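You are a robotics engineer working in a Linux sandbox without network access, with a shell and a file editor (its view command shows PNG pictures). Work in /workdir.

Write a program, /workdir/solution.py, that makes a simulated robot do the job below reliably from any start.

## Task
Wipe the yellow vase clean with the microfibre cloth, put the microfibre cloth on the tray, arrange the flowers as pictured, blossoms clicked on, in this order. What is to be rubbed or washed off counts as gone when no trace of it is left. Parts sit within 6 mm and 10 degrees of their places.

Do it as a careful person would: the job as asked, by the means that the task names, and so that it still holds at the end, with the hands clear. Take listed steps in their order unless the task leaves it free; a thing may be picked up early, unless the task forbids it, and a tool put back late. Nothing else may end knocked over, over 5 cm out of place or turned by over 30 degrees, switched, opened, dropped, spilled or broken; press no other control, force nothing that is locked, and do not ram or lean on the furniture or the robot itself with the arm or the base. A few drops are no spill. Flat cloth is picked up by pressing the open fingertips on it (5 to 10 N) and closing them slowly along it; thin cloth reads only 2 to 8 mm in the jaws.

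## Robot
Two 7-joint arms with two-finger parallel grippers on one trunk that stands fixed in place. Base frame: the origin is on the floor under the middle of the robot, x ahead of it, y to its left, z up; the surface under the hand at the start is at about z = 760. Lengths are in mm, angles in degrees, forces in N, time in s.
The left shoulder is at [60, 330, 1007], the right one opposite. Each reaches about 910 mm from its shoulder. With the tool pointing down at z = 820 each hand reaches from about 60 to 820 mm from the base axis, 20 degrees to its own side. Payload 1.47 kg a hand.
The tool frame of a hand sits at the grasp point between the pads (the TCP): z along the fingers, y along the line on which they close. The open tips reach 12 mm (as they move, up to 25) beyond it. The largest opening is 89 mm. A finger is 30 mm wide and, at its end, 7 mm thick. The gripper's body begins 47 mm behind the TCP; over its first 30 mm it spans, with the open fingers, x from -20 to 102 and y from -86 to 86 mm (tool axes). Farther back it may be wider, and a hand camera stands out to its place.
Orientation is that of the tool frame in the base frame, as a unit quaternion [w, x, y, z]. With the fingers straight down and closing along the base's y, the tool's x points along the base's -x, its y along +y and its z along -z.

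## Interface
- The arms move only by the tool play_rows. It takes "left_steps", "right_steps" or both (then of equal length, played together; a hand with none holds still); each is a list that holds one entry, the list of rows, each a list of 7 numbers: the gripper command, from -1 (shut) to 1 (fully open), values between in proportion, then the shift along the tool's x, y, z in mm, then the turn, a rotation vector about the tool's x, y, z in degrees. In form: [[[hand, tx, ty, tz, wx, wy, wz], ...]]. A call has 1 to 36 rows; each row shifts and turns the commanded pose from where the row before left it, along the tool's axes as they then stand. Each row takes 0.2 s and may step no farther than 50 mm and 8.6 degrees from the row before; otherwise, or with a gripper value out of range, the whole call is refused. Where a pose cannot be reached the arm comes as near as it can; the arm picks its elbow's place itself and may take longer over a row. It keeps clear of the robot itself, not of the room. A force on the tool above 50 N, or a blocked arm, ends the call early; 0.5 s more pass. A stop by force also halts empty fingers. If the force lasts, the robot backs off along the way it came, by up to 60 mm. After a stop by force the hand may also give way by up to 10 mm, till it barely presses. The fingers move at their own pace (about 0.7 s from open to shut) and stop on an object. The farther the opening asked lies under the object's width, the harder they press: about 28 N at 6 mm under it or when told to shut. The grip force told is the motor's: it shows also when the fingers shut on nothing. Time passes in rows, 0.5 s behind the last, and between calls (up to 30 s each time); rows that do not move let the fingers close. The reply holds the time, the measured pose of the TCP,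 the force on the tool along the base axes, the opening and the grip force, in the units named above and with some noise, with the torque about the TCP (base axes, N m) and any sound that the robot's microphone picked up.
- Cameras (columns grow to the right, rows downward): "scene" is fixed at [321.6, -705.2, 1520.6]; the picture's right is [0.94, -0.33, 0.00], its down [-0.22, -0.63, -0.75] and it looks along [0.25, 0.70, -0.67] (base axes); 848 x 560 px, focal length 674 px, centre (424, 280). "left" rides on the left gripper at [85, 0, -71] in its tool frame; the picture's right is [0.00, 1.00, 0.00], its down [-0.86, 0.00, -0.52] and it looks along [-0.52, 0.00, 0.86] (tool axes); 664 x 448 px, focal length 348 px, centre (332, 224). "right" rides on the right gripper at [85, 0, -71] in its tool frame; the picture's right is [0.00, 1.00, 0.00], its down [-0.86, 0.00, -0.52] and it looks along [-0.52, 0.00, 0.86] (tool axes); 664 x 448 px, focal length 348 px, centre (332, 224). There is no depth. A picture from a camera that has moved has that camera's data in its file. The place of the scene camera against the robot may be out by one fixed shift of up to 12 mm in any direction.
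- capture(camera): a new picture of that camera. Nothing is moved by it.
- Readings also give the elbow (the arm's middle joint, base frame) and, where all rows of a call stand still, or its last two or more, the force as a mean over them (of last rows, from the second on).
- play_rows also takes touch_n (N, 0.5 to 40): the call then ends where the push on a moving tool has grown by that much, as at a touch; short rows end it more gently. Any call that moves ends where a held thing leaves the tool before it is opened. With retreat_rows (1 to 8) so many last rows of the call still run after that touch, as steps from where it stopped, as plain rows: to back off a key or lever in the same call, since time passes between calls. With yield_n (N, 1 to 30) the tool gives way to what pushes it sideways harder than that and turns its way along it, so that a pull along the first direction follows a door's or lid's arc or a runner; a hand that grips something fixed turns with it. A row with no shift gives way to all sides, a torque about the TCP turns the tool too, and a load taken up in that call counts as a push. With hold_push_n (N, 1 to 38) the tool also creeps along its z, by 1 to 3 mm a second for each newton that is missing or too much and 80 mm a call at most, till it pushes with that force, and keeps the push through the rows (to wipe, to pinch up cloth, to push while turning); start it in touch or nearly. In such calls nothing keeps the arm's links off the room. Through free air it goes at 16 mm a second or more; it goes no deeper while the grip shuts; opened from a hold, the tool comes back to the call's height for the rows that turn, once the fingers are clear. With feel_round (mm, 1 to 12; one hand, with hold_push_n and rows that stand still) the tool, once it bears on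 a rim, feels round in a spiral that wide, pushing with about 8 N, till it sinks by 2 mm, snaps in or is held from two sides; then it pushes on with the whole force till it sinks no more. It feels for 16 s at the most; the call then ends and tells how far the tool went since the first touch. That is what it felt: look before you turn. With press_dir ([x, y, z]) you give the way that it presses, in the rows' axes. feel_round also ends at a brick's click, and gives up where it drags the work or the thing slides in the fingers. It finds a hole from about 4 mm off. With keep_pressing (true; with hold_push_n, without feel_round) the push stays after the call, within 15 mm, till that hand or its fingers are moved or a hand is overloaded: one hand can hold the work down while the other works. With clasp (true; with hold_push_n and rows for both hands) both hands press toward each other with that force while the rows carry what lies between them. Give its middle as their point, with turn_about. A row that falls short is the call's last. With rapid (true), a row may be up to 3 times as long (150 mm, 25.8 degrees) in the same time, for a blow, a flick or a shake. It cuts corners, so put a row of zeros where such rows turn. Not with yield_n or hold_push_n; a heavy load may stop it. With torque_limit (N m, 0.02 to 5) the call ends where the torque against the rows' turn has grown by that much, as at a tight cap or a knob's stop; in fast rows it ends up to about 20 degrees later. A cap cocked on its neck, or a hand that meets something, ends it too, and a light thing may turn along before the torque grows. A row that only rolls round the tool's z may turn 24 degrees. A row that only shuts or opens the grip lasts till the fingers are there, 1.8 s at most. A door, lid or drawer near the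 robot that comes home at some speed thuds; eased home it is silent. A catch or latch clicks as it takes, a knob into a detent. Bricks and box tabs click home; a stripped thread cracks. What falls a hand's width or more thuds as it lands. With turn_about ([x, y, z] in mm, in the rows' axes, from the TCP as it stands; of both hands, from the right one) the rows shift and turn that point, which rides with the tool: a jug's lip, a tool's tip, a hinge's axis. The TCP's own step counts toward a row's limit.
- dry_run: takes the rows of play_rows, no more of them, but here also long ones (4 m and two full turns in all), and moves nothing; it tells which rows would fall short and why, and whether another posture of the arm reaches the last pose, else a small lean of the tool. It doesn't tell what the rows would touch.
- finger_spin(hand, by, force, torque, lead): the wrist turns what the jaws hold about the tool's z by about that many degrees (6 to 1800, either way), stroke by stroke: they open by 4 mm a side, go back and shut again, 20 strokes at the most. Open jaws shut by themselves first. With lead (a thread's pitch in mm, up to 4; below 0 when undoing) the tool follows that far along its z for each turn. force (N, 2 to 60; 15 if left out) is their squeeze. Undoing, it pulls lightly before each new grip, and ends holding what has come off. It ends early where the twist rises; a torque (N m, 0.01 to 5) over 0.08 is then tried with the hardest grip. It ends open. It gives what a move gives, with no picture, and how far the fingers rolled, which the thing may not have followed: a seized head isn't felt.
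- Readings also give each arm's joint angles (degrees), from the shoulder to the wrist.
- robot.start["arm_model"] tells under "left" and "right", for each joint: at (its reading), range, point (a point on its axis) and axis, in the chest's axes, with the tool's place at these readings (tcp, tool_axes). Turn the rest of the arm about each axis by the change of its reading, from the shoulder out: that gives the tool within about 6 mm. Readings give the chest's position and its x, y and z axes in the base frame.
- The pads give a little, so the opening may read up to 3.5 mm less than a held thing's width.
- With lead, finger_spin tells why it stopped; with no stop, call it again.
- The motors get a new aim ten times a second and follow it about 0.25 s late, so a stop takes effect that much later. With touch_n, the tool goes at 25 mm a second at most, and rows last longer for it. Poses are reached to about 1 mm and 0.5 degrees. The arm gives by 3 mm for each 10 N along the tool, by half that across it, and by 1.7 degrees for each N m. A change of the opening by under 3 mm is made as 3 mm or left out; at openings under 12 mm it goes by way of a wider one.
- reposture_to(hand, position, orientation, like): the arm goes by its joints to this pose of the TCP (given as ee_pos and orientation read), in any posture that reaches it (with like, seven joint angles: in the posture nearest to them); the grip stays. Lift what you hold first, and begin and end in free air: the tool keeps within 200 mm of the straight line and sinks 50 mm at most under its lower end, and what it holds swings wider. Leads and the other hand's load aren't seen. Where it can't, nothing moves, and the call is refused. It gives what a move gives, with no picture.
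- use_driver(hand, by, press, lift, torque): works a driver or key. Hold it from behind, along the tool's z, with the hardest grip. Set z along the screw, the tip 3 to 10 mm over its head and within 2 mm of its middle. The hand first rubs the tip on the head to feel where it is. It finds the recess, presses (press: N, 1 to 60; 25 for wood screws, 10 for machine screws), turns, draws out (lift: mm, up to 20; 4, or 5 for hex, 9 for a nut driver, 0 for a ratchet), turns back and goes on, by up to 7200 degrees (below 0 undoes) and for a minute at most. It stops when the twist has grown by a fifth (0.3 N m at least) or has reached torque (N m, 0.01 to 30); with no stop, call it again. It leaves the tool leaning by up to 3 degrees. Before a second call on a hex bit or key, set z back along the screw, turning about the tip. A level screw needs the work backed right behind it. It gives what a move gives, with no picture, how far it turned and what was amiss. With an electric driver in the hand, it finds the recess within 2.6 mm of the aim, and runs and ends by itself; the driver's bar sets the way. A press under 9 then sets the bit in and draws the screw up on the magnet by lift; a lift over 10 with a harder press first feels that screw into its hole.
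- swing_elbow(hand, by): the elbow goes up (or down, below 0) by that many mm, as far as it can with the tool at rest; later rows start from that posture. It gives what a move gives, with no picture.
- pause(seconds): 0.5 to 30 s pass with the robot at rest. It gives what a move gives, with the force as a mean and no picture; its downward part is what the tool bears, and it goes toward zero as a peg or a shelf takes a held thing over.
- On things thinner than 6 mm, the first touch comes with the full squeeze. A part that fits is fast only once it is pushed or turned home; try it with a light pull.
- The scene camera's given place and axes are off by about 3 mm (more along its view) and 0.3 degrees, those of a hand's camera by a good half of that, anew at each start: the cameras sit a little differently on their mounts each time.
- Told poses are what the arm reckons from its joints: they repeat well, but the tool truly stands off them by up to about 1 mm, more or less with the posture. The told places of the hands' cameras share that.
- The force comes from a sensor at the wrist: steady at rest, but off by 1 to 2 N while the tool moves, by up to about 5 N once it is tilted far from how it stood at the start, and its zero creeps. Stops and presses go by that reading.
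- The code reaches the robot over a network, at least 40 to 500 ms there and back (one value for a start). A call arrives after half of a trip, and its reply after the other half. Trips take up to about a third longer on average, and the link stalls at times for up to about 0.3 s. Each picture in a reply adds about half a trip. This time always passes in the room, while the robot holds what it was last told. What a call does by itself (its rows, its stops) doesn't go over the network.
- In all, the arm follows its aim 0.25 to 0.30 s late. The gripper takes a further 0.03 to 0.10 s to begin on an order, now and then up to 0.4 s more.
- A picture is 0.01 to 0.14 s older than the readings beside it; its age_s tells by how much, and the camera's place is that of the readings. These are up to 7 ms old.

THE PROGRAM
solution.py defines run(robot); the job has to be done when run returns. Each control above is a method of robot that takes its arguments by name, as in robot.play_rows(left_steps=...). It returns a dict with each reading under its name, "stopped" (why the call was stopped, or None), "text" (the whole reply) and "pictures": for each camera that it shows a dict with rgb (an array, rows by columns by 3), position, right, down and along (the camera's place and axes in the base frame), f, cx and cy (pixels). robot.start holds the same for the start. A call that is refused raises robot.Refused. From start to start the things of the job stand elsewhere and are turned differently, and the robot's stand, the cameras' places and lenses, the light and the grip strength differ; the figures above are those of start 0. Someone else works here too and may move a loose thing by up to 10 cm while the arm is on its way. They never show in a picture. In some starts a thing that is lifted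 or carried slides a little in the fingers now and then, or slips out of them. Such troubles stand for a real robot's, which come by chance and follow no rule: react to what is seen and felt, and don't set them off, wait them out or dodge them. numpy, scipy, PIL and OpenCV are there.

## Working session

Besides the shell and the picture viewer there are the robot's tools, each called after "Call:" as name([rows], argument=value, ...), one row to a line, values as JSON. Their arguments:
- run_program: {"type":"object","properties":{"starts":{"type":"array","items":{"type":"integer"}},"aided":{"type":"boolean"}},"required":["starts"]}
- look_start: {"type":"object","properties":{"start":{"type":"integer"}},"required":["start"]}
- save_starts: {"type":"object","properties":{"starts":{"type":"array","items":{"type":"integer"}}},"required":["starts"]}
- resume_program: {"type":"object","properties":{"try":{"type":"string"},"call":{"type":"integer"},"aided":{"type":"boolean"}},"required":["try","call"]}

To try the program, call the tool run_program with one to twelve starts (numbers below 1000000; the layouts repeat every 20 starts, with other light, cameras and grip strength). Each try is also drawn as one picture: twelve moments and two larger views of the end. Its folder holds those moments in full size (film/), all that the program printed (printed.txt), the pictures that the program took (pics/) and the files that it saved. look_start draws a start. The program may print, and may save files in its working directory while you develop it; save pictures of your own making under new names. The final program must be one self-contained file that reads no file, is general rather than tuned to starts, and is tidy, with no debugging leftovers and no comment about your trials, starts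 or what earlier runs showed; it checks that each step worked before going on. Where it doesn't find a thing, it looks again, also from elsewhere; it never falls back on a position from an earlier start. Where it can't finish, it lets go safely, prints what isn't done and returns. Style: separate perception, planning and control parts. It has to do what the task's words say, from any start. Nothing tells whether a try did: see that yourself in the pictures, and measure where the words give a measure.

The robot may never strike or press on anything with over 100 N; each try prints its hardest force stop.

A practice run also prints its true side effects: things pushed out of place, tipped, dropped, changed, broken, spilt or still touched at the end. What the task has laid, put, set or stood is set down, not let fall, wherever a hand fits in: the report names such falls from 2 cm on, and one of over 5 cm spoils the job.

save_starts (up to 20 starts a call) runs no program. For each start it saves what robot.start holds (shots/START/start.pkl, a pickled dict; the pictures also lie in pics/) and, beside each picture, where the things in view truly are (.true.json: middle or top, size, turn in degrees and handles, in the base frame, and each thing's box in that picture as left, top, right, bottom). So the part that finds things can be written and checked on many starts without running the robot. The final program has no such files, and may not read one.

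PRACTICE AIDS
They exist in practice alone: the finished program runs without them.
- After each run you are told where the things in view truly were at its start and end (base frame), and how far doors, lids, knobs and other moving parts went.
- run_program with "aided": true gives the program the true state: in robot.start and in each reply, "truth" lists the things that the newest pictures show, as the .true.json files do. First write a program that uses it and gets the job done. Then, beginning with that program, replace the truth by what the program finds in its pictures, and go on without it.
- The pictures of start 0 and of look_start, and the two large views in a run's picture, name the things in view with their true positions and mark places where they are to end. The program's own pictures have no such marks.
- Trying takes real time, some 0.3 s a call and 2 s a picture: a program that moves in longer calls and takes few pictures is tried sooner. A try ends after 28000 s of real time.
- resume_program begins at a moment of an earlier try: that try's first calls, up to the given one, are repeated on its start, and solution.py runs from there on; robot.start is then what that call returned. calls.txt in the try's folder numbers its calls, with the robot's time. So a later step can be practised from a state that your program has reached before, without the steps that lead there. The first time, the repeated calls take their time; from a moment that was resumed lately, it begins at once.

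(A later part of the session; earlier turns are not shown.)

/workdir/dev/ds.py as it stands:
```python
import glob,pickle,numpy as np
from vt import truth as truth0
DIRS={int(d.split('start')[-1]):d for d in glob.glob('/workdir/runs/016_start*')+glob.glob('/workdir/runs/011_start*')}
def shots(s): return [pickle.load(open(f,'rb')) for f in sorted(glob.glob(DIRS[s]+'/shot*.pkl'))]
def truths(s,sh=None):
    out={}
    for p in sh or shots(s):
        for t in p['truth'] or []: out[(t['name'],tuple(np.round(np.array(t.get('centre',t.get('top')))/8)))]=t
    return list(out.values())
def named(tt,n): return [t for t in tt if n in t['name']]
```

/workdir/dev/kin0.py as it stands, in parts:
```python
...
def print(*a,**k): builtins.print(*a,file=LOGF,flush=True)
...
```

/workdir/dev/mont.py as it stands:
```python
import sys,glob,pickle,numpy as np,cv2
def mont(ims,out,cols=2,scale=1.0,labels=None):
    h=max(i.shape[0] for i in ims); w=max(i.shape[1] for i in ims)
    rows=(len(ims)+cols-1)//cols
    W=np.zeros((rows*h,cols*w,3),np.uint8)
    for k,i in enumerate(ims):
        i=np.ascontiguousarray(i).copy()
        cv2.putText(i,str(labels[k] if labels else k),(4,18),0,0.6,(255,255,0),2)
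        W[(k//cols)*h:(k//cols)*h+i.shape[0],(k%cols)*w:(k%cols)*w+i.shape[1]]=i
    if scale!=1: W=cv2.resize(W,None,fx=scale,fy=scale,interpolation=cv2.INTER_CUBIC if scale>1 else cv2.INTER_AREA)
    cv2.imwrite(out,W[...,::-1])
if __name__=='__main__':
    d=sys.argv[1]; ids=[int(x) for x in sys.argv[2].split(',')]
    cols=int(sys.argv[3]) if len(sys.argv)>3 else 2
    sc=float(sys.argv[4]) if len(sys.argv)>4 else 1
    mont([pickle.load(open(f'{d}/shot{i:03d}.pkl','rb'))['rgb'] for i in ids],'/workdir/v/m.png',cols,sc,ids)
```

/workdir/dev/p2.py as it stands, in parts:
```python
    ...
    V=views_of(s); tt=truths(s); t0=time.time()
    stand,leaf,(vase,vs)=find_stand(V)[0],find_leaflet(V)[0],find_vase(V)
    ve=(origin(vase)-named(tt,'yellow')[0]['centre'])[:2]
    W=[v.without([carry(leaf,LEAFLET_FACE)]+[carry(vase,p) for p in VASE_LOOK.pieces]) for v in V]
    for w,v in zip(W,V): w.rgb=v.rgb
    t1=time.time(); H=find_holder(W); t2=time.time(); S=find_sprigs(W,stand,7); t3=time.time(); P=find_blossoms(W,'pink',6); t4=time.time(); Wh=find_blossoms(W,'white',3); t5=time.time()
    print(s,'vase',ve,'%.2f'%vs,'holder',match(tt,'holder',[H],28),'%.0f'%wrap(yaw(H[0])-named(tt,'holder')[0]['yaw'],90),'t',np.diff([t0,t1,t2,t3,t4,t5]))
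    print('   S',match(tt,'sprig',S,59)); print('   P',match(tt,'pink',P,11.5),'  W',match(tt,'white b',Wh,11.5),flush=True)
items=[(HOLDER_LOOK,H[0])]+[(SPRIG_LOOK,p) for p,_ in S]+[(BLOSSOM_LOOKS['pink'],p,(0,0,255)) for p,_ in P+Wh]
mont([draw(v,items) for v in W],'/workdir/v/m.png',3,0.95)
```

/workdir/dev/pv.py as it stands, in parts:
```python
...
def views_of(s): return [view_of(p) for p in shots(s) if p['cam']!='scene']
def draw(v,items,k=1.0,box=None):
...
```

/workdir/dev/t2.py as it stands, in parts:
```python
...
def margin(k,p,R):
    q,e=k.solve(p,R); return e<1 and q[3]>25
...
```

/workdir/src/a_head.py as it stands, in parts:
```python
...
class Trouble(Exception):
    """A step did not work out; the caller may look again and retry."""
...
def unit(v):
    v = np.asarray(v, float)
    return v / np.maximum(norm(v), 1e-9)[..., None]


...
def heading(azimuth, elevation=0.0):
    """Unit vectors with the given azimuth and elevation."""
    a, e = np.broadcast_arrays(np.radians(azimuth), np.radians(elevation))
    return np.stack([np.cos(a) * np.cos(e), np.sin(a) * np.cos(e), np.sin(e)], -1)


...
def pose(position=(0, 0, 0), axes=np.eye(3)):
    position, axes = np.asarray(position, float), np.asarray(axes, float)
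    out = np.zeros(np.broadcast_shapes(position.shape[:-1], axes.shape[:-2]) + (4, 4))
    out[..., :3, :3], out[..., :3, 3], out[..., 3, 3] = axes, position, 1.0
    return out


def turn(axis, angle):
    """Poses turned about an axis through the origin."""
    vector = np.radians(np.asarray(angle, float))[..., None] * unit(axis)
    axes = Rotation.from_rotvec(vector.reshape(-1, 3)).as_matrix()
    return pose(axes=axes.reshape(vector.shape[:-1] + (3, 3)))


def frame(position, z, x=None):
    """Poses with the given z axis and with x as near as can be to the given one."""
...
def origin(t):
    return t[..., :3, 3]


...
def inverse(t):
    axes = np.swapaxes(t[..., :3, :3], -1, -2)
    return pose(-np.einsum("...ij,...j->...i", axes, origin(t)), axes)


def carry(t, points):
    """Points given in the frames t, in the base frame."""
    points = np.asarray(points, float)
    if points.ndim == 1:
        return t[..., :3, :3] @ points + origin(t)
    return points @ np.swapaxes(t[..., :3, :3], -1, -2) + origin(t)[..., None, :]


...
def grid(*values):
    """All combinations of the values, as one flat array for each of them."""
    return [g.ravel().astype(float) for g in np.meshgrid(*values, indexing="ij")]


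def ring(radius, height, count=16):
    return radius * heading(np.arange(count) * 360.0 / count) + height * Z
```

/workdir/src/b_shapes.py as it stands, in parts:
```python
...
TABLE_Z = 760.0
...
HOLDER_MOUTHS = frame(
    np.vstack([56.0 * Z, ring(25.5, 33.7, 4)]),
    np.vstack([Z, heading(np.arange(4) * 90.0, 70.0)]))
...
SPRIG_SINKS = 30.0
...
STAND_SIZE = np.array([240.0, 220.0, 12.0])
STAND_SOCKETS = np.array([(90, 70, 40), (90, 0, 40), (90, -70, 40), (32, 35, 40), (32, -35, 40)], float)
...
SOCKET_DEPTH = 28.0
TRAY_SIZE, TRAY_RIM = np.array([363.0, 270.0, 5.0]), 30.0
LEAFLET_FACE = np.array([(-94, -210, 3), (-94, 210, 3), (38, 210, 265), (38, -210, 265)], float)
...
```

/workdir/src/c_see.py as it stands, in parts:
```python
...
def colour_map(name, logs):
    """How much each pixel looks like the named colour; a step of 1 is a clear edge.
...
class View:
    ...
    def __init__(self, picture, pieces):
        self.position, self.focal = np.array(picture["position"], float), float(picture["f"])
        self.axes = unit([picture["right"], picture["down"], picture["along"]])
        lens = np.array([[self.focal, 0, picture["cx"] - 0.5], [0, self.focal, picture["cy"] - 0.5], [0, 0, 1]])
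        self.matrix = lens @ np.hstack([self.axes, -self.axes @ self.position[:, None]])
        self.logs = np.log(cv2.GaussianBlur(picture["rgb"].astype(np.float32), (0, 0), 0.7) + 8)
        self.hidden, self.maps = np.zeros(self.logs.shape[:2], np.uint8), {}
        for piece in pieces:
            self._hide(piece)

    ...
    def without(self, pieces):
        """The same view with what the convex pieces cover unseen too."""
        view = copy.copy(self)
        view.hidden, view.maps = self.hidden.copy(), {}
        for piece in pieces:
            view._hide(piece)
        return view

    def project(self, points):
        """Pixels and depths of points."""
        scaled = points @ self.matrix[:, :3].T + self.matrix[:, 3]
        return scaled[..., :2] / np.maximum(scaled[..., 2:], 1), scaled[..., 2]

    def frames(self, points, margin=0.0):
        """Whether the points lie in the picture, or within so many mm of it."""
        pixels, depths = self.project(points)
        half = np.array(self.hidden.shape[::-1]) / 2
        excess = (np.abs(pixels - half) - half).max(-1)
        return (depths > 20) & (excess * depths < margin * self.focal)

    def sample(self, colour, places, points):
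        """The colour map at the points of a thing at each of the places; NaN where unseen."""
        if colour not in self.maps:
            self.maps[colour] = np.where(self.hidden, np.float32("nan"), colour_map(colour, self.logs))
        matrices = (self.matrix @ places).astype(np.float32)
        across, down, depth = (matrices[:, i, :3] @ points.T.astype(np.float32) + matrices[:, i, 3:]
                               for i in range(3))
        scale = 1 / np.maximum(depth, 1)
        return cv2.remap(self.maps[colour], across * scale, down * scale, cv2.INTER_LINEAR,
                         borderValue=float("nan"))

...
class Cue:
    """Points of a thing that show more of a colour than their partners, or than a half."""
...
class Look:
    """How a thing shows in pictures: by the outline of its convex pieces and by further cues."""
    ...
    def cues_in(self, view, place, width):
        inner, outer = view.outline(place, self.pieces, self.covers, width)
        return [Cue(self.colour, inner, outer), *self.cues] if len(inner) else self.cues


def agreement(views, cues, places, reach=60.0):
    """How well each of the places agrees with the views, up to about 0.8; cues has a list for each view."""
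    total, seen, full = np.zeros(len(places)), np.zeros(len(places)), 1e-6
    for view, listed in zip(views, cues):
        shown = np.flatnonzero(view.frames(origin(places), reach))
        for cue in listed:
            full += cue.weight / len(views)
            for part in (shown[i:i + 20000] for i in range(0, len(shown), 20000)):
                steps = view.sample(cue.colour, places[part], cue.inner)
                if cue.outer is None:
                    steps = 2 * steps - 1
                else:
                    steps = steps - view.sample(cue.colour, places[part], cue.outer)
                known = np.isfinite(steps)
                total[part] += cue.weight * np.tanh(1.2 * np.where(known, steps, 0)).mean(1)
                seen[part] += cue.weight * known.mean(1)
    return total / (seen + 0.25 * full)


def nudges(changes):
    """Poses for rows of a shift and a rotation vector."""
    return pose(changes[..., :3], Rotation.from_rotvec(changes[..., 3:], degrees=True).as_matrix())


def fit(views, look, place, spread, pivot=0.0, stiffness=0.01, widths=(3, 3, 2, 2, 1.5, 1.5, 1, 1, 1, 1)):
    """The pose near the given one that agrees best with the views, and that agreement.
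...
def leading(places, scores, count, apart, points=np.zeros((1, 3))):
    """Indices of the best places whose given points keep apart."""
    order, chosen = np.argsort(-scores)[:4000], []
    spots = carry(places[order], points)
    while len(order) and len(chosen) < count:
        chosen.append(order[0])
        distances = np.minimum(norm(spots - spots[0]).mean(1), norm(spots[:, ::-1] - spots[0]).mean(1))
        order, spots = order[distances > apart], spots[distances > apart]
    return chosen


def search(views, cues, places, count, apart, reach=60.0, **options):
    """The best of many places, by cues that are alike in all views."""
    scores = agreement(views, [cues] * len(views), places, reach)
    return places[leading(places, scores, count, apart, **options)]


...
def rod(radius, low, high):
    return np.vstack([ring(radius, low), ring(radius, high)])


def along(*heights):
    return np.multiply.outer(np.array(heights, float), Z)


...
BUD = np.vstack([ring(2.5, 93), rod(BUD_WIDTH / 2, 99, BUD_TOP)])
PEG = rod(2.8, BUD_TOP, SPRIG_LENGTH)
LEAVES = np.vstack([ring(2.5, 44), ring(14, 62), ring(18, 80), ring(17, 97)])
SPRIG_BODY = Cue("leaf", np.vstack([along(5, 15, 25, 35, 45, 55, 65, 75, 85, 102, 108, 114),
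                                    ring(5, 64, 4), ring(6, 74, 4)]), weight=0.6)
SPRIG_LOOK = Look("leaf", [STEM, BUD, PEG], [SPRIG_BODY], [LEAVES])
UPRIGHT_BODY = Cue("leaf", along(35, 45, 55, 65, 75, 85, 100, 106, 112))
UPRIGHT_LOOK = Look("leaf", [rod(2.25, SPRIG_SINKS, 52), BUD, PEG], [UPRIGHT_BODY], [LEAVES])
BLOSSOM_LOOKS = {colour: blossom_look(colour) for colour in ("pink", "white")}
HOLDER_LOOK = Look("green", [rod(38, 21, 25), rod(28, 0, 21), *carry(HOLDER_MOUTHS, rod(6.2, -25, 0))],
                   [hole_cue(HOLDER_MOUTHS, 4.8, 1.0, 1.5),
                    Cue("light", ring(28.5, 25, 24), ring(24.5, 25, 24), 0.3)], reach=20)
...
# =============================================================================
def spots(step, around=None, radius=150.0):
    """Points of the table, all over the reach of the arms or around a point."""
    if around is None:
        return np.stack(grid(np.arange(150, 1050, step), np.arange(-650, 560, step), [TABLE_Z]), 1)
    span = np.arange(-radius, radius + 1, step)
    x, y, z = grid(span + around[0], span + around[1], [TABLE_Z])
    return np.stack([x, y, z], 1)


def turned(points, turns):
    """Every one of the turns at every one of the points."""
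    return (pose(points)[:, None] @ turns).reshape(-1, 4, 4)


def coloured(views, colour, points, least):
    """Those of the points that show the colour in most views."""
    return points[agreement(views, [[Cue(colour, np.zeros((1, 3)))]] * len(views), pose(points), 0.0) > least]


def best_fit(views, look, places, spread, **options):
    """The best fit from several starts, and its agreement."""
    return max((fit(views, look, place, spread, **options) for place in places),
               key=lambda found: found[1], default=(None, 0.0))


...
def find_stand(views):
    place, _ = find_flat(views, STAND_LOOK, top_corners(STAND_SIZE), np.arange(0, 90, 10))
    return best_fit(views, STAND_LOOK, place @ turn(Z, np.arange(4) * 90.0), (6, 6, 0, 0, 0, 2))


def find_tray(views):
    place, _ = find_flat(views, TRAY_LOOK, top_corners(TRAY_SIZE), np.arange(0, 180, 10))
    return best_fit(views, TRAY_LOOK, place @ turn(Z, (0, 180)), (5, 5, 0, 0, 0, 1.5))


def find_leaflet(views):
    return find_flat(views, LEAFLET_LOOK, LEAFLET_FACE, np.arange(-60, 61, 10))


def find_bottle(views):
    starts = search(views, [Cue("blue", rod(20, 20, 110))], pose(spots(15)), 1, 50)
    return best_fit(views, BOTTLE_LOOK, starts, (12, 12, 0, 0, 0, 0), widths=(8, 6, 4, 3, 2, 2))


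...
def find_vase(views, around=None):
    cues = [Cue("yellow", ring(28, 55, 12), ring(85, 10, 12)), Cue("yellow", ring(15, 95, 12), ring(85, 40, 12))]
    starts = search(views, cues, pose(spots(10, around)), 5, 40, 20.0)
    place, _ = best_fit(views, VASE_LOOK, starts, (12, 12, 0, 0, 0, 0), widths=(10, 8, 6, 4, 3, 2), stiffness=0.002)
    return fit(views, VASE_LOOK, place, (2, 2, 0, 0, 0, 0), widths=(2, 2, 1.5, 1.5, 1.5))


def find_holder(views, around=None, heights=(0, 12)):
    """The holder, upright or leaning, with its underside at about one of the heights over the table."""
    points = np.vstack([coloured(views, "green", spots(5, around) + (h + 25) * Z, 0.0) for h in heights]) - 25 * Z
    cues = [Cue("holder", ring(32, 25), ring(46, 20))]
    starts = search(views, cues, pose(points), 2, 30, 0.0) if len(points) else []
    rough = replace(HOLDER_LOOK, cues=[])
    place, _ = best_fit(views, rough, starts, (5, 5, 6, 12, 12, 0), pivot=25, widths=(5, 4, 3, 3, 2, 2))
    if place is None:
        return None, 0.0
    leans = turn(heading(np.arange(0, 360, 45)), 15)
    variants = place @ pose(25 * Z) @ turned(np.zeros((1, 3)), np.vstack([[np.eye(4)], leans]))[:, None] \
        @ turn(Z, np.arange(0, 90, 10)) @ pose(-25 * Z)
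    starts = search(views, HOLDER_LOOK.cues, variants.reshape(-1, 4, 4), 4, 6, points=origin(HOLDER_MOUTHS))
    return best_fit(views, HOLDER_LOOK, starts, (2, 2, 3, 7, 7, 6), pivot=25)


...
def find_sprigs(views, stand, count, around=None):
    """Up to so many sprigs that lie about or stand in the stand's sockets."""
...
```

```bash
cd /workdir/src; python3 - <<'E'
s=open('c_see.py').read()
a=s.index('def agreement'); b=s.index('def nudges')
s=s[:a]+'''def agreement(views, cues, places, reach=60.0):
    """How well each of the places agrees with the views, up to about 0.7; cues has a list for each view."""
    total, weight = np.zeros(len(places)), np.full(len(places), 1e-6)
    for view, listed in zip(views, cues):
        shown = np.flatnonzero(view.frames(origin(places), reach))
        for cue in listed:
            weight += 0.2 * cue.weight / len(views)
            for part in (shown[i:i + 20000] for i in range(0, len(shown), 20000)):
                steps = view.sample(cue.colour, places[part], cue.inner)
                if cue.outer is None:
                    steps = 2 * steps - 1
                else:
                    steps = steps - view.sample(cue.colour, places[part], cue.outer)
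                known = np.isfinite(steps)
                total[part] += cue.weight * np.tanh(1.2 * np.where(known, steps, 0)).mean(1)
                weight[part] += cue.weight * (0.1 + 0.9 * known.mean(1))
    return total / weight


'''+s[b:]
a=s.index('def spots('); b=s.index('def turned')
s=s[:a]+'''def spots(step, around=None, radius=150.0):
    """Points at the table's height, all over the reach of the arms or around a point."""
    if around is None:
        return np.stack(grid(np.arange(120, 1050, step), np.arange(-700, 560, step), [TABLE_Z]), 1)
    span = np.arange(-radius, radius + 1, step)
    return np.stack(grid(span + around[0], span + around[1], [TABLE_Z]), 1)


'''+s[b:]
a=s.index('def find_holder')
s=s[:a]+'''def find_table(views):
    """The table's front right corner, with the top along its x and y."""
    front, side = np.outer(np.arange(30, 800, 30), Y), np.outer(np.arange(20, 330, 20), X)

    def edges(width):
        return [Cue("light", front + (width + 10) * X, front - width * X),
                Cue("light", side + width * Y, side - width * Y, 0.5)]

    corners = spots(20)
    place = search(views, edges(22), turned(corners[corners[:, 0] < 500], turn(Z, np.arange(-15, 16, 3))), 1, 1, 400)
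    dx, dy, yaw = grid(np.arange(-24, 25, 3), np.arange(-24, 25, 3), np.arange(-3, 3.1, 0.5))
    return search(views, edges(5), place @ pose(np.outer(dx, X) + np.outer(dy, Y)) @ turn(Z, yaw), 1, 1, 400)[0]


@dataclass
class Ground:
    """The poses of what stands about on the table."""
    table: np.ndarray
    stand: np.ndarray
    tray: np.ndarray
    leaflet: np.ndarray
    bottle: np.ndarray

    @classmethod
    def find(cls, views):
        found = {"stand": find_stand(views), "tray": find_tray(views),
                 "leaflet": find_leaflet(views), "spray bottle": find_bottle(views)}
        for name, (_, score) in found.items():
            if score < (0.08 if name == "spray bottle" else 0.25):
                raise Trouble(f"the {name} is not seen")
        return cls(find_table(views), *(place for place, _ in found.values()))

    def height(self, points, margin=0.0):
        """The height of the surface under the points, with the stand and the tray grown by a margin."""
        heights = np.full(np.shape(points)[:-1], TABLE_Z)
        for place, size in ((self.tray, TRAY_SIZE), (self.stand, STAND_SIZE)):
            inside = (np.abs(carry(inverse(place), points))[..., :2] < size[:2] / 2 + margin).all(-1)
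            heights = np.where(inside, TABLE_Z + size[2], heights)
        return heights

    def open_spots(self, step, around=None, radius=150.0, margin=-15.0):
        """Points on the surfaces where a loose thing may lie; near an edge on both levels."""
        points = spots(step, around, radius)
        by_leaflet = carry(inverse(self.leaflet), points)
        points = points[(carry(inverse(self.table), points)[:, :2].min(1) > margin) & (points[:, 0] < 860)
                        & ((by_leaflet[:, 0] < LEAFLET_FACE[0, 0] - margin)
                           | (np.abs(by_leaflet[:, 1]) > LEAFLET_FACE[1, 1] + margin))]
        levels = [points * (1, 1, 0) + np.outer(self.height(points, edge), Z) for edge in (-20, 20)]
        return np.unique(np.vstack(levels), axis=0)


def find_holder(views, points):
    """The holder, upright or leaning, with its underside near one of the points."""
    points = coloured(views, "green", points + 25 * Z, 0.0) - 25 * Z
    starts = search(views, [Cue("holder", ring(32, 25), ring(46, 20))], pose(points), 2, 30, 0.0)
    rough = replace(HOLDER_LOOK, cues=[])
    place, _ = best_fit(views, rough, starts, (5, 5, 6, 12, 12, 0), pivot=25, widths=(5, 4, 3, 3, 2, 2))
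    if place is None:
        return None, 0.0
    leans = np.vstack([[np.eye(4)], turn(heading(np.arange(0, 360, 45)), 12)])
    variants = place @ pose(25 * Z) @ leans[:, None] @ turn(Z, np.arange(0, 90, 10)) @ pose(-25 * Z)
    starts = search(views, HOLDER_LOOK.cues, variants.reshape(-1, 4, 4), 4, 6, points=origin(HOLDER_MOUTHS))
    return best_fit(views, HOLDER_LOOK, starts, (2, 2, 3, 7, 7, 6), pivot=25)


def one_by_one(views, look, find_best, count, least):
    """Up to so many things, the clearest first; each is blanked out before the next is looked for."""
    found = []
    while len(found) < count:
        place, score = find_best(views)
        if score < least:
            break
        found.append((place, score))
        views = blanked(views, look, [place])
    return found


def blanked(views, look, places):
    """The views without the things at those places."""
    pieces = [carry(place, piece + 1.5 * unit(piece - piece.mean(0)) + 1.5 * unit(piece * (1, 1, 0)))
              for place in places for piece in (*look.pieces, *look.covers)]
    return [view.without(pieces) for view in views]


def find_standing_sprigs(views, stand):
    """The sprigs that stand in the stand's sockets."""
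    def best(views):
        places = pose(carry(stand, STAND_SOCKETS) - SOCKET_DEPTH * Z)[:, None] @ np.vstack(
            [[np.eye(4)], turn(heading(np.arange(0, 360, 60)), 3)])
        places = places.reshape(-1, 4, 4)
        scores = np.minimum(*(agreement(views, [[Cue("leaf", along(*heights))]] * len(views), places)
                              for heights in ((45, 55, 65, 75), (98, 102, 106, 110))))
        return places[np.argmax(scores)], scores.max()

    return one_by_one(views, SPRIG_LOOK, best, 5, 0.3)


def find_lying_sprigs(views, points, count):
    """Up to so many sprigs that lie with their leaves over one of the points."""
    lying = frame(np.zeros(3), heading(np.arange(0, 360, 10), 10)) @ pose(-65 * Z)
    line = along(5, 15, 25, 35, 104, 112)
    cues = [SPRIG_BODY, Cue("leaf", np.vstack([line, line]), np.vstack([line + 10 * Y, line - 10 * Y]))]
    places = turned(coloured(views, "leaf", points + 14 * Z, 0.0), lying)
    places = places[np.argsort(-agreement(views, [cues] * len(views), places))[:3000]]

    def best(views):
        starts = search(views, cues, places, 3, 10, points=along(0, 60, 118))
        return best_fit(views, SPRIG_LOOK, starts, (5, 3, 4, 5, 7, 0), pivot=60)

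    return one_by_one(views, SPRIG_LOOK, best, count, 0.22)


def find_blossoms(views, colour, points, count):
    """Up to so many blossoms of that colour that stand or lie at one of the points."""
    look = BLOSSOM_LOOKS[colour]
    upright = turn(Z, np.arange(0, 72, 12))
    tipped = frame(10.5 * Z, heading(np.arange(0, 360, 20), 21), Z) @ pose(-14 * Z)
    cues = [Cue(colour, np.vstack([ring(6, 16, 8), ring(11, 19, 8)]), ring(24, 12)),
            Cue("gold", ring(1.2, 18.5, 8), ring(6.5, 18, 8), 0.5)]
    places = pose(coloured(views, colour, points + 17 * Z, 0.1) - 17 * Z)

    def best(views):
        found = []
        for place in search(views, cues, places, 1 if colour == "pink" else 4, 15, 0.0):
            for ways, pivot in ((upright, 17), (tipped, 12)):
                scores = [agreement(views, [look.cues_in(view, place @ way, 3) for view in views], place @ way[None])
                          for way in ways]
                found.append(fit(views, look, place @ ways[np.argmax(scores)], (3, 3, 2, 4, 4, 10), pivot))
        return max(found, key=lambda pair: pair[1], default=(None, 0.0))

    return one_by_one(views, look, best, count, 0.17)
'''
s=s.replace('''UPRIGHT_BODY = Cue("leaf", along(35, 45, 55, 65, 75, 85, 100, 106, 112))
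UPRIGHT_LOOK = Look("leaf", [rod(2.25, SPRIG_SINKS, 52), BUD, PEG], [UPRIGHT_BODY], [LEAVES])
''','')
s=s.replace('''    order, chosen = np.argsort(-scores)[:4000], []
''','''    order, chosen = np.argsort(-scores)[:4000], []
''')
s=s.replace('''        view = copy.copy(self)
        view.hidden, view.maps = self.hidden.copy(), {}
''','''        view = copy.copy(self)
        view.hidden, view.masked = self.hidden.copy(), {}
''').replace('''        self.hidden, self.maps = np.zeros(self.logs.shape[:2], np.uint8), {}
''','''        self.hidden, self.maps, self.masked = np.zeros(self.logs.shape[:2], np.uint8), {}, {}
''').replace('''        if colour not in self.maps:
            self.maps[colour] = np.where(self.hidden, np.float32("nan"), colour_map(colour, self.logs))
''','''        if colour not in self.maps:
            self.maps[colour] = colour_map(colour, self.logs)
        if colour not in self.masked:
            self.masked[colour] = np.where(self.hidden, np.float32("nan"), self.maps[colour])
''').replace("cv2.remap(self.maps[colour]","cv2.remap(self.masked[colour]")
open('c_see.py','w').write(s)
s=open('../dev/p2.py').read()
s=s.replace("stand,leaf,(vase,vs)=find_stand(V)[0],find_leaflet(V)[0],find_vase(V)","g=Ground.find(V); stand,leaf,(vase,vs)=g.stand,g.leaflet,find_vase(V)")
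s=s.replace("    for w,v in zip(W,V): w.rgb=v.rgb\n","")
s=s.replace("H=find_holder(W); t2=time.time(); S=find_sprigs(W,stand,7); t3=time.time(); P=find_blossoms(W,'pink',6); t4=time.time(); Wh=find_blossoms(W,'white',3)","H=find_holder(W,g.open_spots(5)); W=blanked(W,HOLDER_LOOK,[H[0]]); t2=time.time(); S=find_standing_sprigs(W,stand); W=blanked(W,SPRIG_LOOK,[p for p,_ in S]); S+=find_lying_sprigs(W,g.open_spots(4),6-len(S)); t3=time.time(); W=blanked(W,SPRIG_LOOK,[p for p,_ in S[:5]]); P=find_blossoms(W,'pink',g.open_spots(4),5); t4=time.time(); Wh=find_blossoms(W,'white',g.open_spots(4),2)")
s=s.replace("print(s,'vase'","print(s,'table',origin(g.table)[:2],'%.1f'%yaw(g.table),'vase'").replace("for v in W]","for v in V]")
open('../dev/p2.py','w').write(s)
E
cd ../dev; python3 p2.py
```

```text
1 table [ 337.2 -455.9] 0.0 vase [-1.3 -2.2] 0.36 holder 0.53/1,3/0 -0 t [1.6 0.6 1.2 1.7 2.3]
   S 0.51/3,3/0 0.58/2,4/2 0.48/3,5/5 0.47/2,5/0 0.30/21,-5/-37!!
   P 0.25/6,-1/-67 0.40/3,2/1 0.38/2,3/1 0.49/2,2/0   W 0.44/1,3/1 0.21/437,-9/1!!
2 table [ 194. -409.] 0.5 vase [-1.4 -1.7] 0.36 holder 0.59/1,-1/1 -0 t [1.7 0.6 1.2 1.7 2. ]
   S 0.55/2,2/0 0.59/1,-3/0 0.59/3,0/0 0.22/17,-18/-38!! 0.33/8,-3/-36 0.23/1,-2/-39
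   P 0.51/2,0/0 0.44/4,0/0 0.38/2,0/0 0.36/3,1/0   W 0.27/8,0/0 0.24/575,8/-68!!
3 table [ 291. -606.] 0.5 vase [-1.6  0.1] 0.35 holder 0.72/1,1/1 1 t [1.5 0.5 1.2 1.6 2. ]
   S 0.63/1,0/0 0.68/3,-1/-1 0.59/1,0/1 0.54/2,-0/0 0.53/1,0/0
   P 0.51/1,0/0 0.45/3,1/1 0.23/10,-1/1 0.29/2,-0/0 0.19/3,1/2   W 0.56/2,2/-4 0.23/411,2/62!!
20 table [ 334. -503.] 0.0 vase [-1.4  1.4] 0.35 holder 0.68/2,-2/0 -0 t [1.5 0.6 1.2 1.4 1.8]
   S 0.61/3,-2/0 0.63/3,-2/-1 0.60/3,-3/0 0.66/2,-2/0 0.55/2,-2/0
   P 0.52/4,-1/1 0.42/1,-3/0 0.53/3,-1/0 0.41/1,2/0 0.23/8,-1/0   W 0.39/4,-1/1 0.21/528,3/69!!
24 table [ 185. -600.] 0.0 vase [ 0.1 -1. ] 0.39 holder 0.66/1,-2/1 -0 t [1.6 0.4 1.  1.7 2. ]
   S 0.51/1,-1/-1 0.50/4,2/2 0.52/3,-2/-1 0.52/2,0/-2 0.29/23,-10/-31!! 0.28/1,-10/-40
   P 0.53/1,-2/1 0.43/2,-1/1 0.42/1,-0/0 0.37/1,-0/1   W 0.49/2,1/1 0.26/918,1/1!!
25 table [ 194. -408.] 0.0 vase [-4.1 -1.9] 0.40 holder 0.54/1,0/1 1 t [1.6 0.7 1.1 1.7 2. ]
   S 0.60/4,-2/-1 0.58/1,1/0 0.38/2,-5/-2 0.37/2,2/2
   P 0.40/2,1/0 0.40/2,-0/0 0.40/1,-1/1 0.41/2,-0/0   W 0.45/2,1/0 0.25/569,-8/0!!
26 table [ 288. -554.] 0.0 vase [ 0.1 -0.3] 0.38 holder 0.56/1,2/-1 -2 t [1.7 0.6 1.2 1.8 2.2]
   S 0.70/4,-3/0 0.57/2,3/0 0.56/2,-1/0 0.48/2,-1/-1 0.35/7,1/-34
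   P 0.50/5,-0/0 0.45/3,-0/1 0.32/2,8/0 0.43/1,0/0 0.17/8,2/2   W 0.43/3,1/0 0.23/558,5/1!!
29 table [ 182. -457.] 0.0 vase [ 0.  -1.4] 0.35 holder 0.46/4,-2/5 -2 t [1.6 0.4 1.1 1.7 1.8]
   S 0.66/3,-2/0 0.50/5,2/1 0.49/10,-2/3 0.32/2,-1/0 0.35/5,-1/2
   P 0.31/4,1/0 0.32/4,2/0 0.31/5,-1/1 0.24/9,11/1!! 0.20/7,0/0   W 0.24/923,3/-67!! 0.24/705,2/-64!!
30 table [ 191. -454.] 0.0 vase [-1.4 -2.3] 0.38 holder 0.58/1,1/0 0 t [1.6 0.7 1.4 1.6 1.9]
   S 0.68/1,6/0 0.66/0,5/-1 0.63/3,3/0 0.60/3,-2/0 0.39/2,0/0
   P 0.37/4,9/0 0.47/3,8/0 0.44/2,2/0 0.32/3,1/0   W 0.50/3,3/2 0.24/404,3/2!!
31 table [ 338. -406.] 0.0 vase [-2.  -3.2] 0.40 holder 0.68/1,2/0 0 t [1.5 0.6 1.3 1.7 2.5]
   S 0.67/4,1/0 0.63/2,3/0 0.60/2,4/0 0.52/2,4/0 0.29/18,-8/-30!!
   P 0.54/2,1/1 0.47/2,1/0 0.46/4,1/1 0.41/3,1/0   W 0.47/3,2/0 0.22/284,4/69!!
32 table [ 331. -608.] -0.5 vase [-0.9  2.7] 0.31 holder 0.70/2,4/1 -0 t [1.5 0.5 1.  1.6 1.9]
   S 0.67/1,2/0 0.64/4,3/0 0.69/3,1/0 0.63/0,0/-1 0.60/0,-0/0
   P 0.61/4,2/0 0.51/2,1/1 0.52/1,2/0 0.25/4,-0/-1   W 0.56/2,2/2 0.22/524,5/1!!
33 table [ 285. -505.] 0.0 vase [-2.7 -2. ] 0.33 holder 0.62/1,2/0 -0 t [1.6 0.6 1.4 1.7 2.4]
   S 0.66/2,3/0 0.66/3,2/0 0.61/2,3/-1 0.68/2,1/-1 0.57/1,1/-2
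   P 0.51/1,1/0 0.53/1,1/0 0.45/2,1/2 0.45/2,1/1   W 0.57/3,2/0 0.23/476,4/0!!
34 table [ 191. -503.] 0.0 vase [-0.3 -3.5] 0.45 holder 0.54/1,-1/1 0 t [1.7 0.6 1.1 1.8 2. ]
   S 0.39/4,-0/-4 0.60/2,3/0 0.53/3,2/1 0.49/2,5/0 0.44/1,7/2
   P 0.31/4,9/1 0.37/4,2/0 0.40/1,1/0 0.41/1,2/1   W 0.52/0,2/1 0.26/555,6/0!!
35 table [ 182. -599.] -0.5 vase [ 1.6 -0.9] 0.36 holder 0.61/2,1/3 1 t [1.8 0.5 1.2 1.4 1.9]
   S 0.66/2,1/0 0.63/1,3/-1 0.61/1,3/0 0.60/1,3/-1 0.41/2,-2/-5
   P 0.55/2,1/2 0.52/2,-0/2 0.37/3,1/1 0.41/3,1/1 0.23/6,-1/0   W 0.51/2,1/0 0.28/778,1/0!!
39 table [ 191. -408.] 0.0 vase [-1.4 -5.6] 0.46 holder 0.60/2,4/0 -0 t [1.7 0.8 1.2 1.6 2. ]
   S 0.66/2,2/0 0.64/3,2/0 0.60/0,3/0 0.53/3,8/2 0.63/2,4/0
   P 0.45/1,2/0 0.48/1,2/0 0.48/4,2/1 0.45/1,3/1   W 0.54/4,2/0 0.26/250,-9/2!!
```

```bash
cd /workdir/dev; python3 - <<'E'
from pv import *
ims=[]
for s in range(20):
    print(s,[(t['centre'],t['tilt']) for t in named(truth0(s),'sprig') if not 74<t['tilt']<86])
for s in (1,2,24,26,31,25):
    V=views_of(s); tt=truths(s)
    for t in named(tt,'sprig'):
        if not 74<t['tilt']<86 or (s==25 and t['centre'][0]<300):
            c=np.array(t['centre']); vs=[v for v in V if v.frames(c,-30) and not v.hidden[tuple(v.project(c)[0].astype(int)[::-1])]]
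            print(s,t,len(vs))
            ims+=[draw(v,[],2.4,(c,66)) for v in vs[:2]]
mont(ims,'/workdir/v/m.png',6)
E
```

```text
0 []
1 [([650.0, -123.0, 788.0], 64), ([414.0, 61.0, 782.0], 109)]
2 [([398.0, -182.0, 777.0], 88), ([554.0, 173.0, 788.0], 109), ([424.0, -179.0, 791.0], 114)]
3 [([532.0, -133.0, 793.0], 96)]
4 [([497.0, -441.0, 783.0], 109), ([511.0, -275.0, 780.0], 73), ([269.0, -196.0, 780.0], 71)]
5 [([523.0, -67.0, 831.0], 8), ([463.0, -156.0, 777.0], 87)]
6 [([623.0, -201.0, 783.0], 109)]
7 [([529.0, -53.0, 796.0], 114)]
8 [([482.0, -127.0, 794.0], 109), ([391.0, -64.0, 792.0], 102)]
9 []
10 [([590.0, -127.0, 780.0], 73), ([558.0, 45.0, 777.0], 88)]
11 [([437.0, 81.0, 776.0], 87), ([632.0, -10.0, 796.0], 109), ([637.0, 91.0, 777.0], 87)]
12 []
13 [([626.0, -91.0, 779.0], 74)]
14 [([472.0, -168.0, 831.0], 7)]
15 [([503.0, -345.0, 776.0], 87)]
16 [([528.0, -19.0, 831.0], 3), ([528.0, -89.0, 831.0], 3)]
17 [([278.0, -260.0, 782.0], 73)]
18 [([510.0, -299.0, 780.0], 73)]
19 [([328.0, -10.0, 784.0], 69)]
1 {'name': 'sprig', 'centre': [650.0, -123.0, 788.0], 'size': [37.0, 36.0, 118.0], 'yaw': 174.0, 'tilt': 64, 'foot_top_z': [738.0, 837.0]} 3
1 {'name': 'sprig', 'centre': [414.0, 61.0, 782.0], 'size': [37.0, 36.0, 118.0], 'yaw': 89.0, 'tilt': 109, 'foot_top_z': [743.0, 820.0]} 4
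2 {'name': 'sprig', 'centre': [398.0, -182.0, 777.0], 'size': [37.0, 36.0, 118.0], 'yaw': -136.0, 'tilt': 88, 'foot_top_z': [756.0, 797.0]} 6
2 {'name': 'sprig', 'centre': [554.0, 173.0, 788.0], 'size': [37.0, 36.0, 118.0], 'yaw': 66.0, 'tilt': 109, 'foot_top_z': [746.0, 829.0]} 5
2 {'name': 'sprig', 'centre': [424.0, -179.0, 791.0], 'size': [37.0, 36.0, 118.0], 'yaw': -78.0, 'tilt': 114, 'foot_top_z': [747.0, 834.0]} 5
24 {'name': 'sprig', 'centre': [497.0, -441.0, 783.0], 'size': [37.0, 36.0, 118.0], 'yaw': -13.0, 'tilt': 109, 'foot_top_z': [741.0, 824.0]} 3
24 {'name': 'sprig', 'centre': [511.0, -275.0, 780.0], 'size': [37.0, 36.0, 118.0], 'yaw': -88.0, 'tilt': 73, 'foot_top_z': [739.0, 822.0]} 5
24 {'name': 'sprig', 'centre': [269.0, -196.0, 780.0], 'size': [37.0, 36.0, 118.0], 'yaw': 39.0, 'tilt': 71, 'foot_top_z': [738.0, 822.0]} 3
26 {'name': 'sprig', 'centre': [623.0, -201.0, 783.0], 'size': [37.0, 36.0, 118.0], 'yaw': 105.0, 'tilt': 109, 'foot_top_z': [741.0, 824.0]} 3
31 {'name': 'sprig', 'centre': [437.0, 81.0, 776.0], 'size': [37.0, 36.0, 118.0], 'yaw': 143.0, 'tilt': 87, 'foot_top_z': [749.0, 804.0]} 5
31 {'name': 'sprig', 'centre': [632.0, -10.0, 796.0], 'size': [37.0, 36.0, 118.0], 'yaw': 114.0, 'tilt': 109, 'foot_top_z': [753.0, 839.0]} 5
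31 {'name': 'sprig', 'centre': [637.0, 91.0, 777.0], 'size': [37.0, 36.0, 118.0], 'yaw': 112.0, 'tilt': 87, 'foot_top_z': [755.0, 798.0]} 4
25 {'name': 'sprig', 'centre': [523.0, -67.0, 831.0], 'size': [37.0, 36.0, 118.0], 'yaw': 108.0, 'tilt': 8, 'foot_top_z': [769.0, 893.0]} 6
25 {'name': 'sprig', 'centre': [463.0, -156.0, 777.0], 'size': [37.0, 36.0, 118.0], 'yaw': 57.0, 'tilt': 87, 'foot_top_z': [755.0, 798.0]} 4
```

View /workdir/v/m.png

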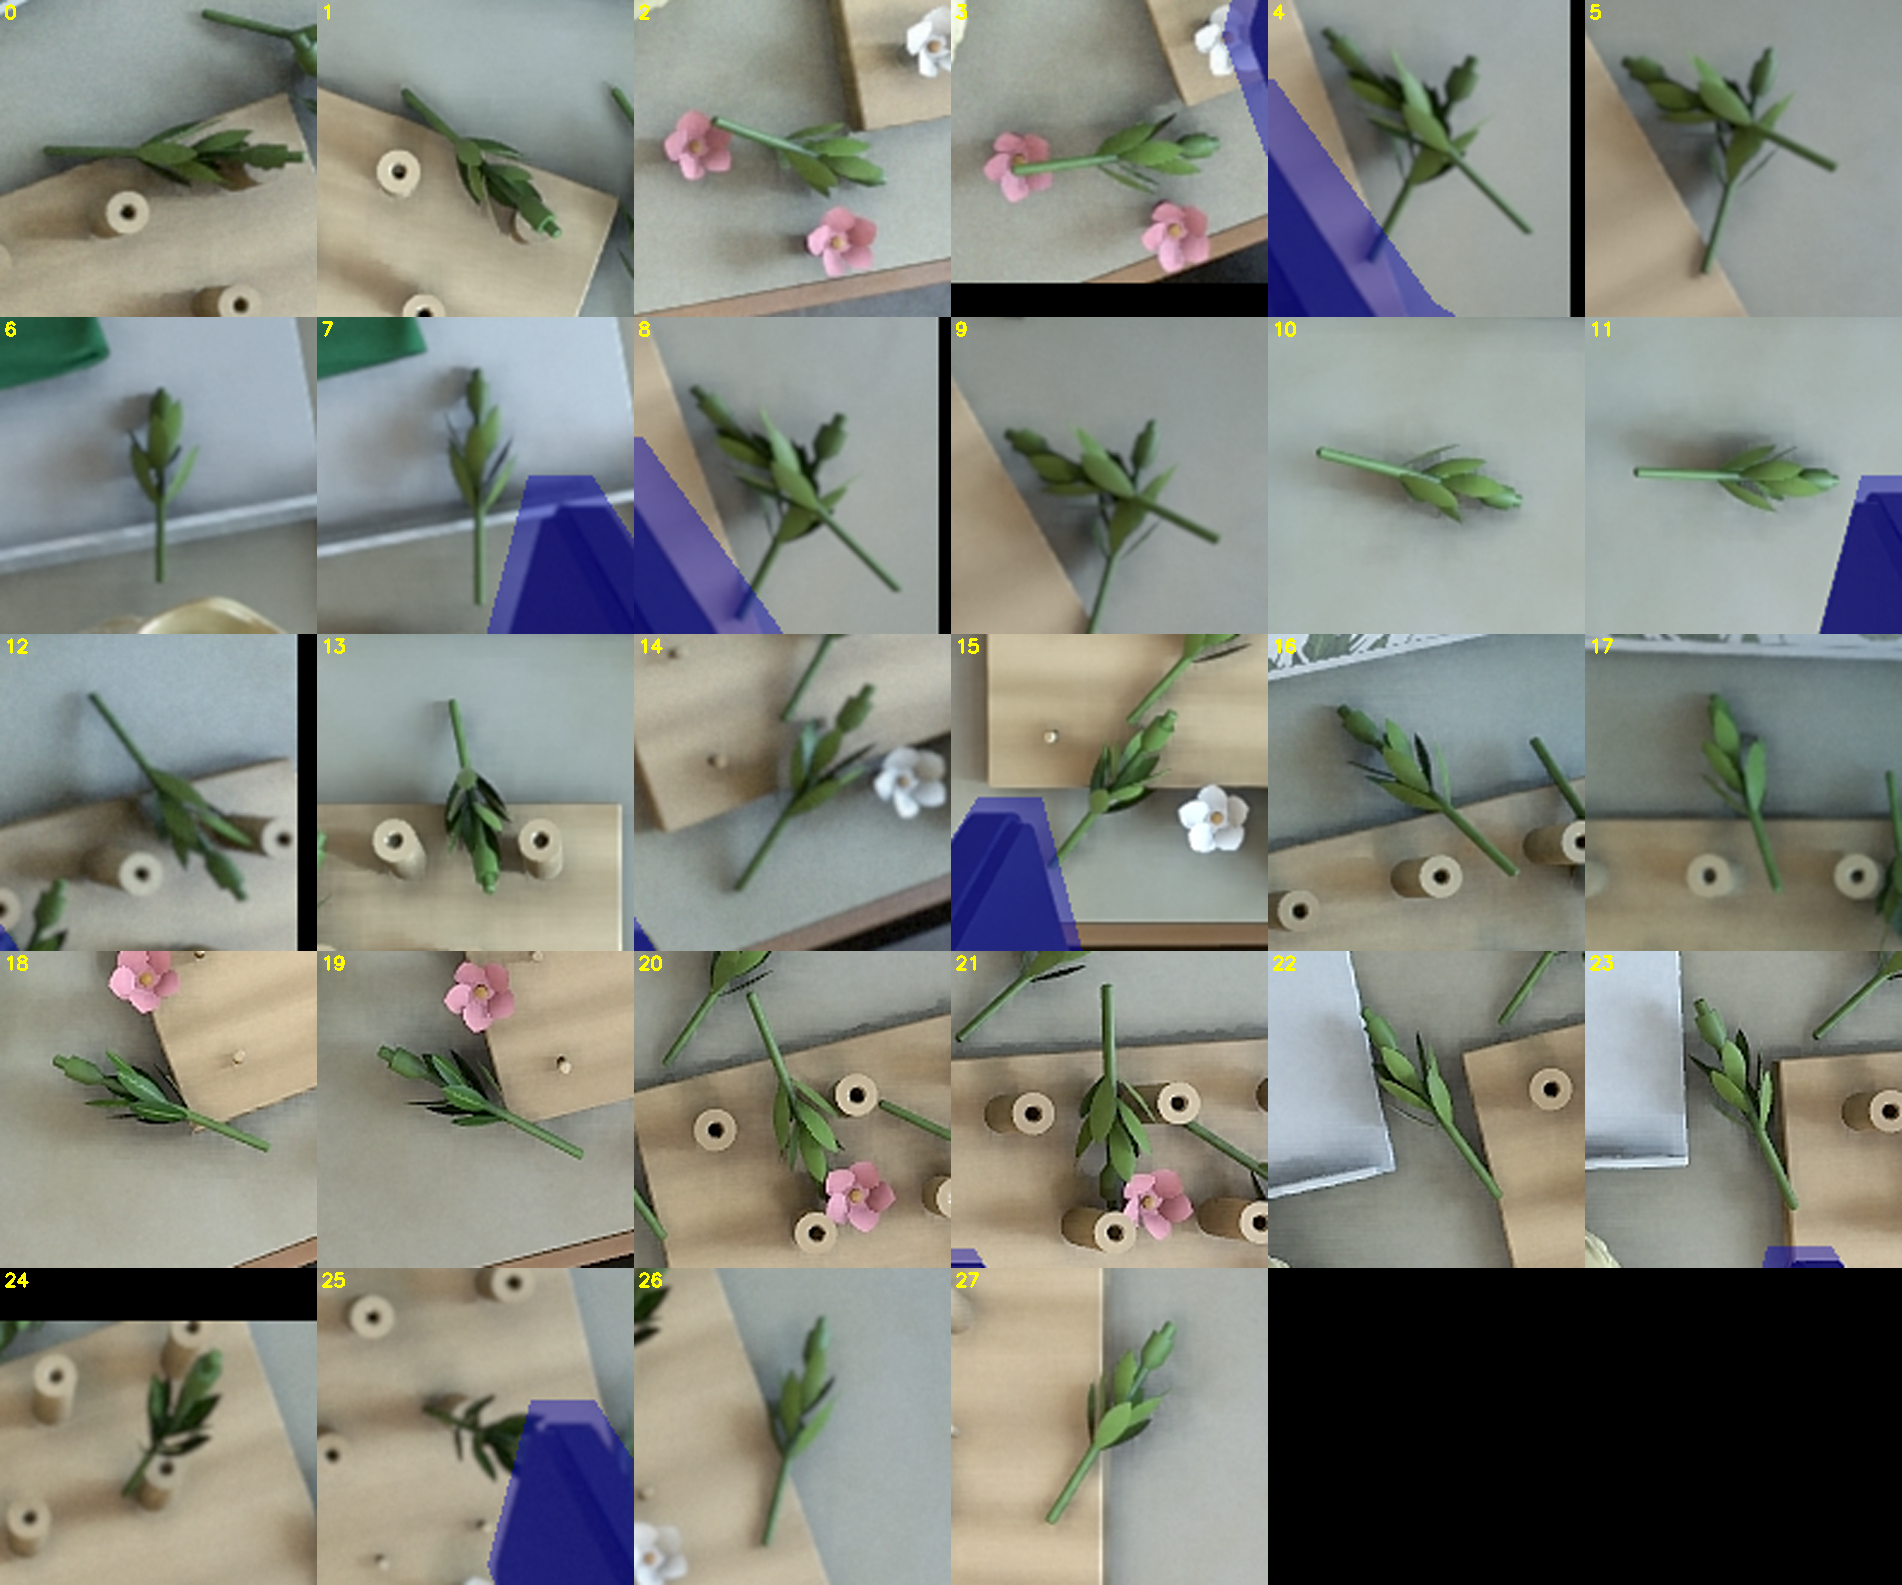

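```bash
cd /workdir/dev; python3 - <<'E'
from pv import *
ims=[]
for s in (1,2,3,29,30,32):
    V=views_of(s); tt=truths(s)
    for t in named(tt,'blossom'):
        if t['tilt']>10 or (s==2 and 'white' in t['name']):
            c=np.array(t['centre']); vs=[v for v in V if v.frames(c,-15) and not v.hidden[tuple(v.project(c)[0].astype(int)[::-1])]]
            print(s,t,len(vs))
            ims+=[draw(v,[],4,(c,30)) for v in (vs*4)[:4]]
mont(ims,'/workdir/v/m.png',8)
E
```

```text
1 {'name': 'pink blossom', 'centre': [559.0, 33.0, 771.0], 'size': [32.0, 33.0, 23.0], 'yaw': 58.0, 'tilt': 68, 'foot_top_z': [747.0, 794.0]} 8
2 {'name': 'white blossom', 'centre': [297.0, 2.0, 769.0], 'size': [32.0, 33.0, 23.0], 'yaw': -91.0, 'tilt': 69, 'foot_top_z': [744.0, 794.0]} 4
2 {'name': 'pink blossom', 'centre': [269.0, 58.0, 769.0], 'size': [32.0, 33.0, 23.0], 'yaw': -128.0, 'tilt': 69, 'foot_top_z': [744.0, 794.0]} 4
3 {'name': 'pink blossom', 'centre': [373.0, 2.0, 771.0], 'size': [32.0, 33.0, 23.0], 'yaw': -79.0, 'tilt': 68, 'foot_top_z': [747.0, 794.0]} 7
3 {'name': 'pink blossom', 'centre': [448.0, -365.0, 771.0], 'size': [32.0, 33.0, 23.0], 'yaw': 4.0, 'tilt': 68, 'foot_top_z': [747.0, 794.0]} 3
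29 {'name': 'white blossom', 'centre': [360.0, -267.0, 769.0], 'size': [32.0, 33.0, 23.0], 'yaw': 14.0, 'tilt': 69, 'foot_top_z': [744.0, 794.0]} 6
30 {'name': 'pink blossom', 'centre': [341.0, -187.0, 771.0], 'size': [32.0, 33.0, 23.0], 'yaw': 143.0, 'tilt': 68, 'foot_top_z': [747.0, 794.0]} 5
32 {'name': 'pink blossom', 'centre': [355.0, -142.0, 771.0], 'size': [32.0, 33.0, 23.0], 'yaw': -18.0, 'tilt': 68, 'foot_top_z': [747.0, 794.0]} 4
```

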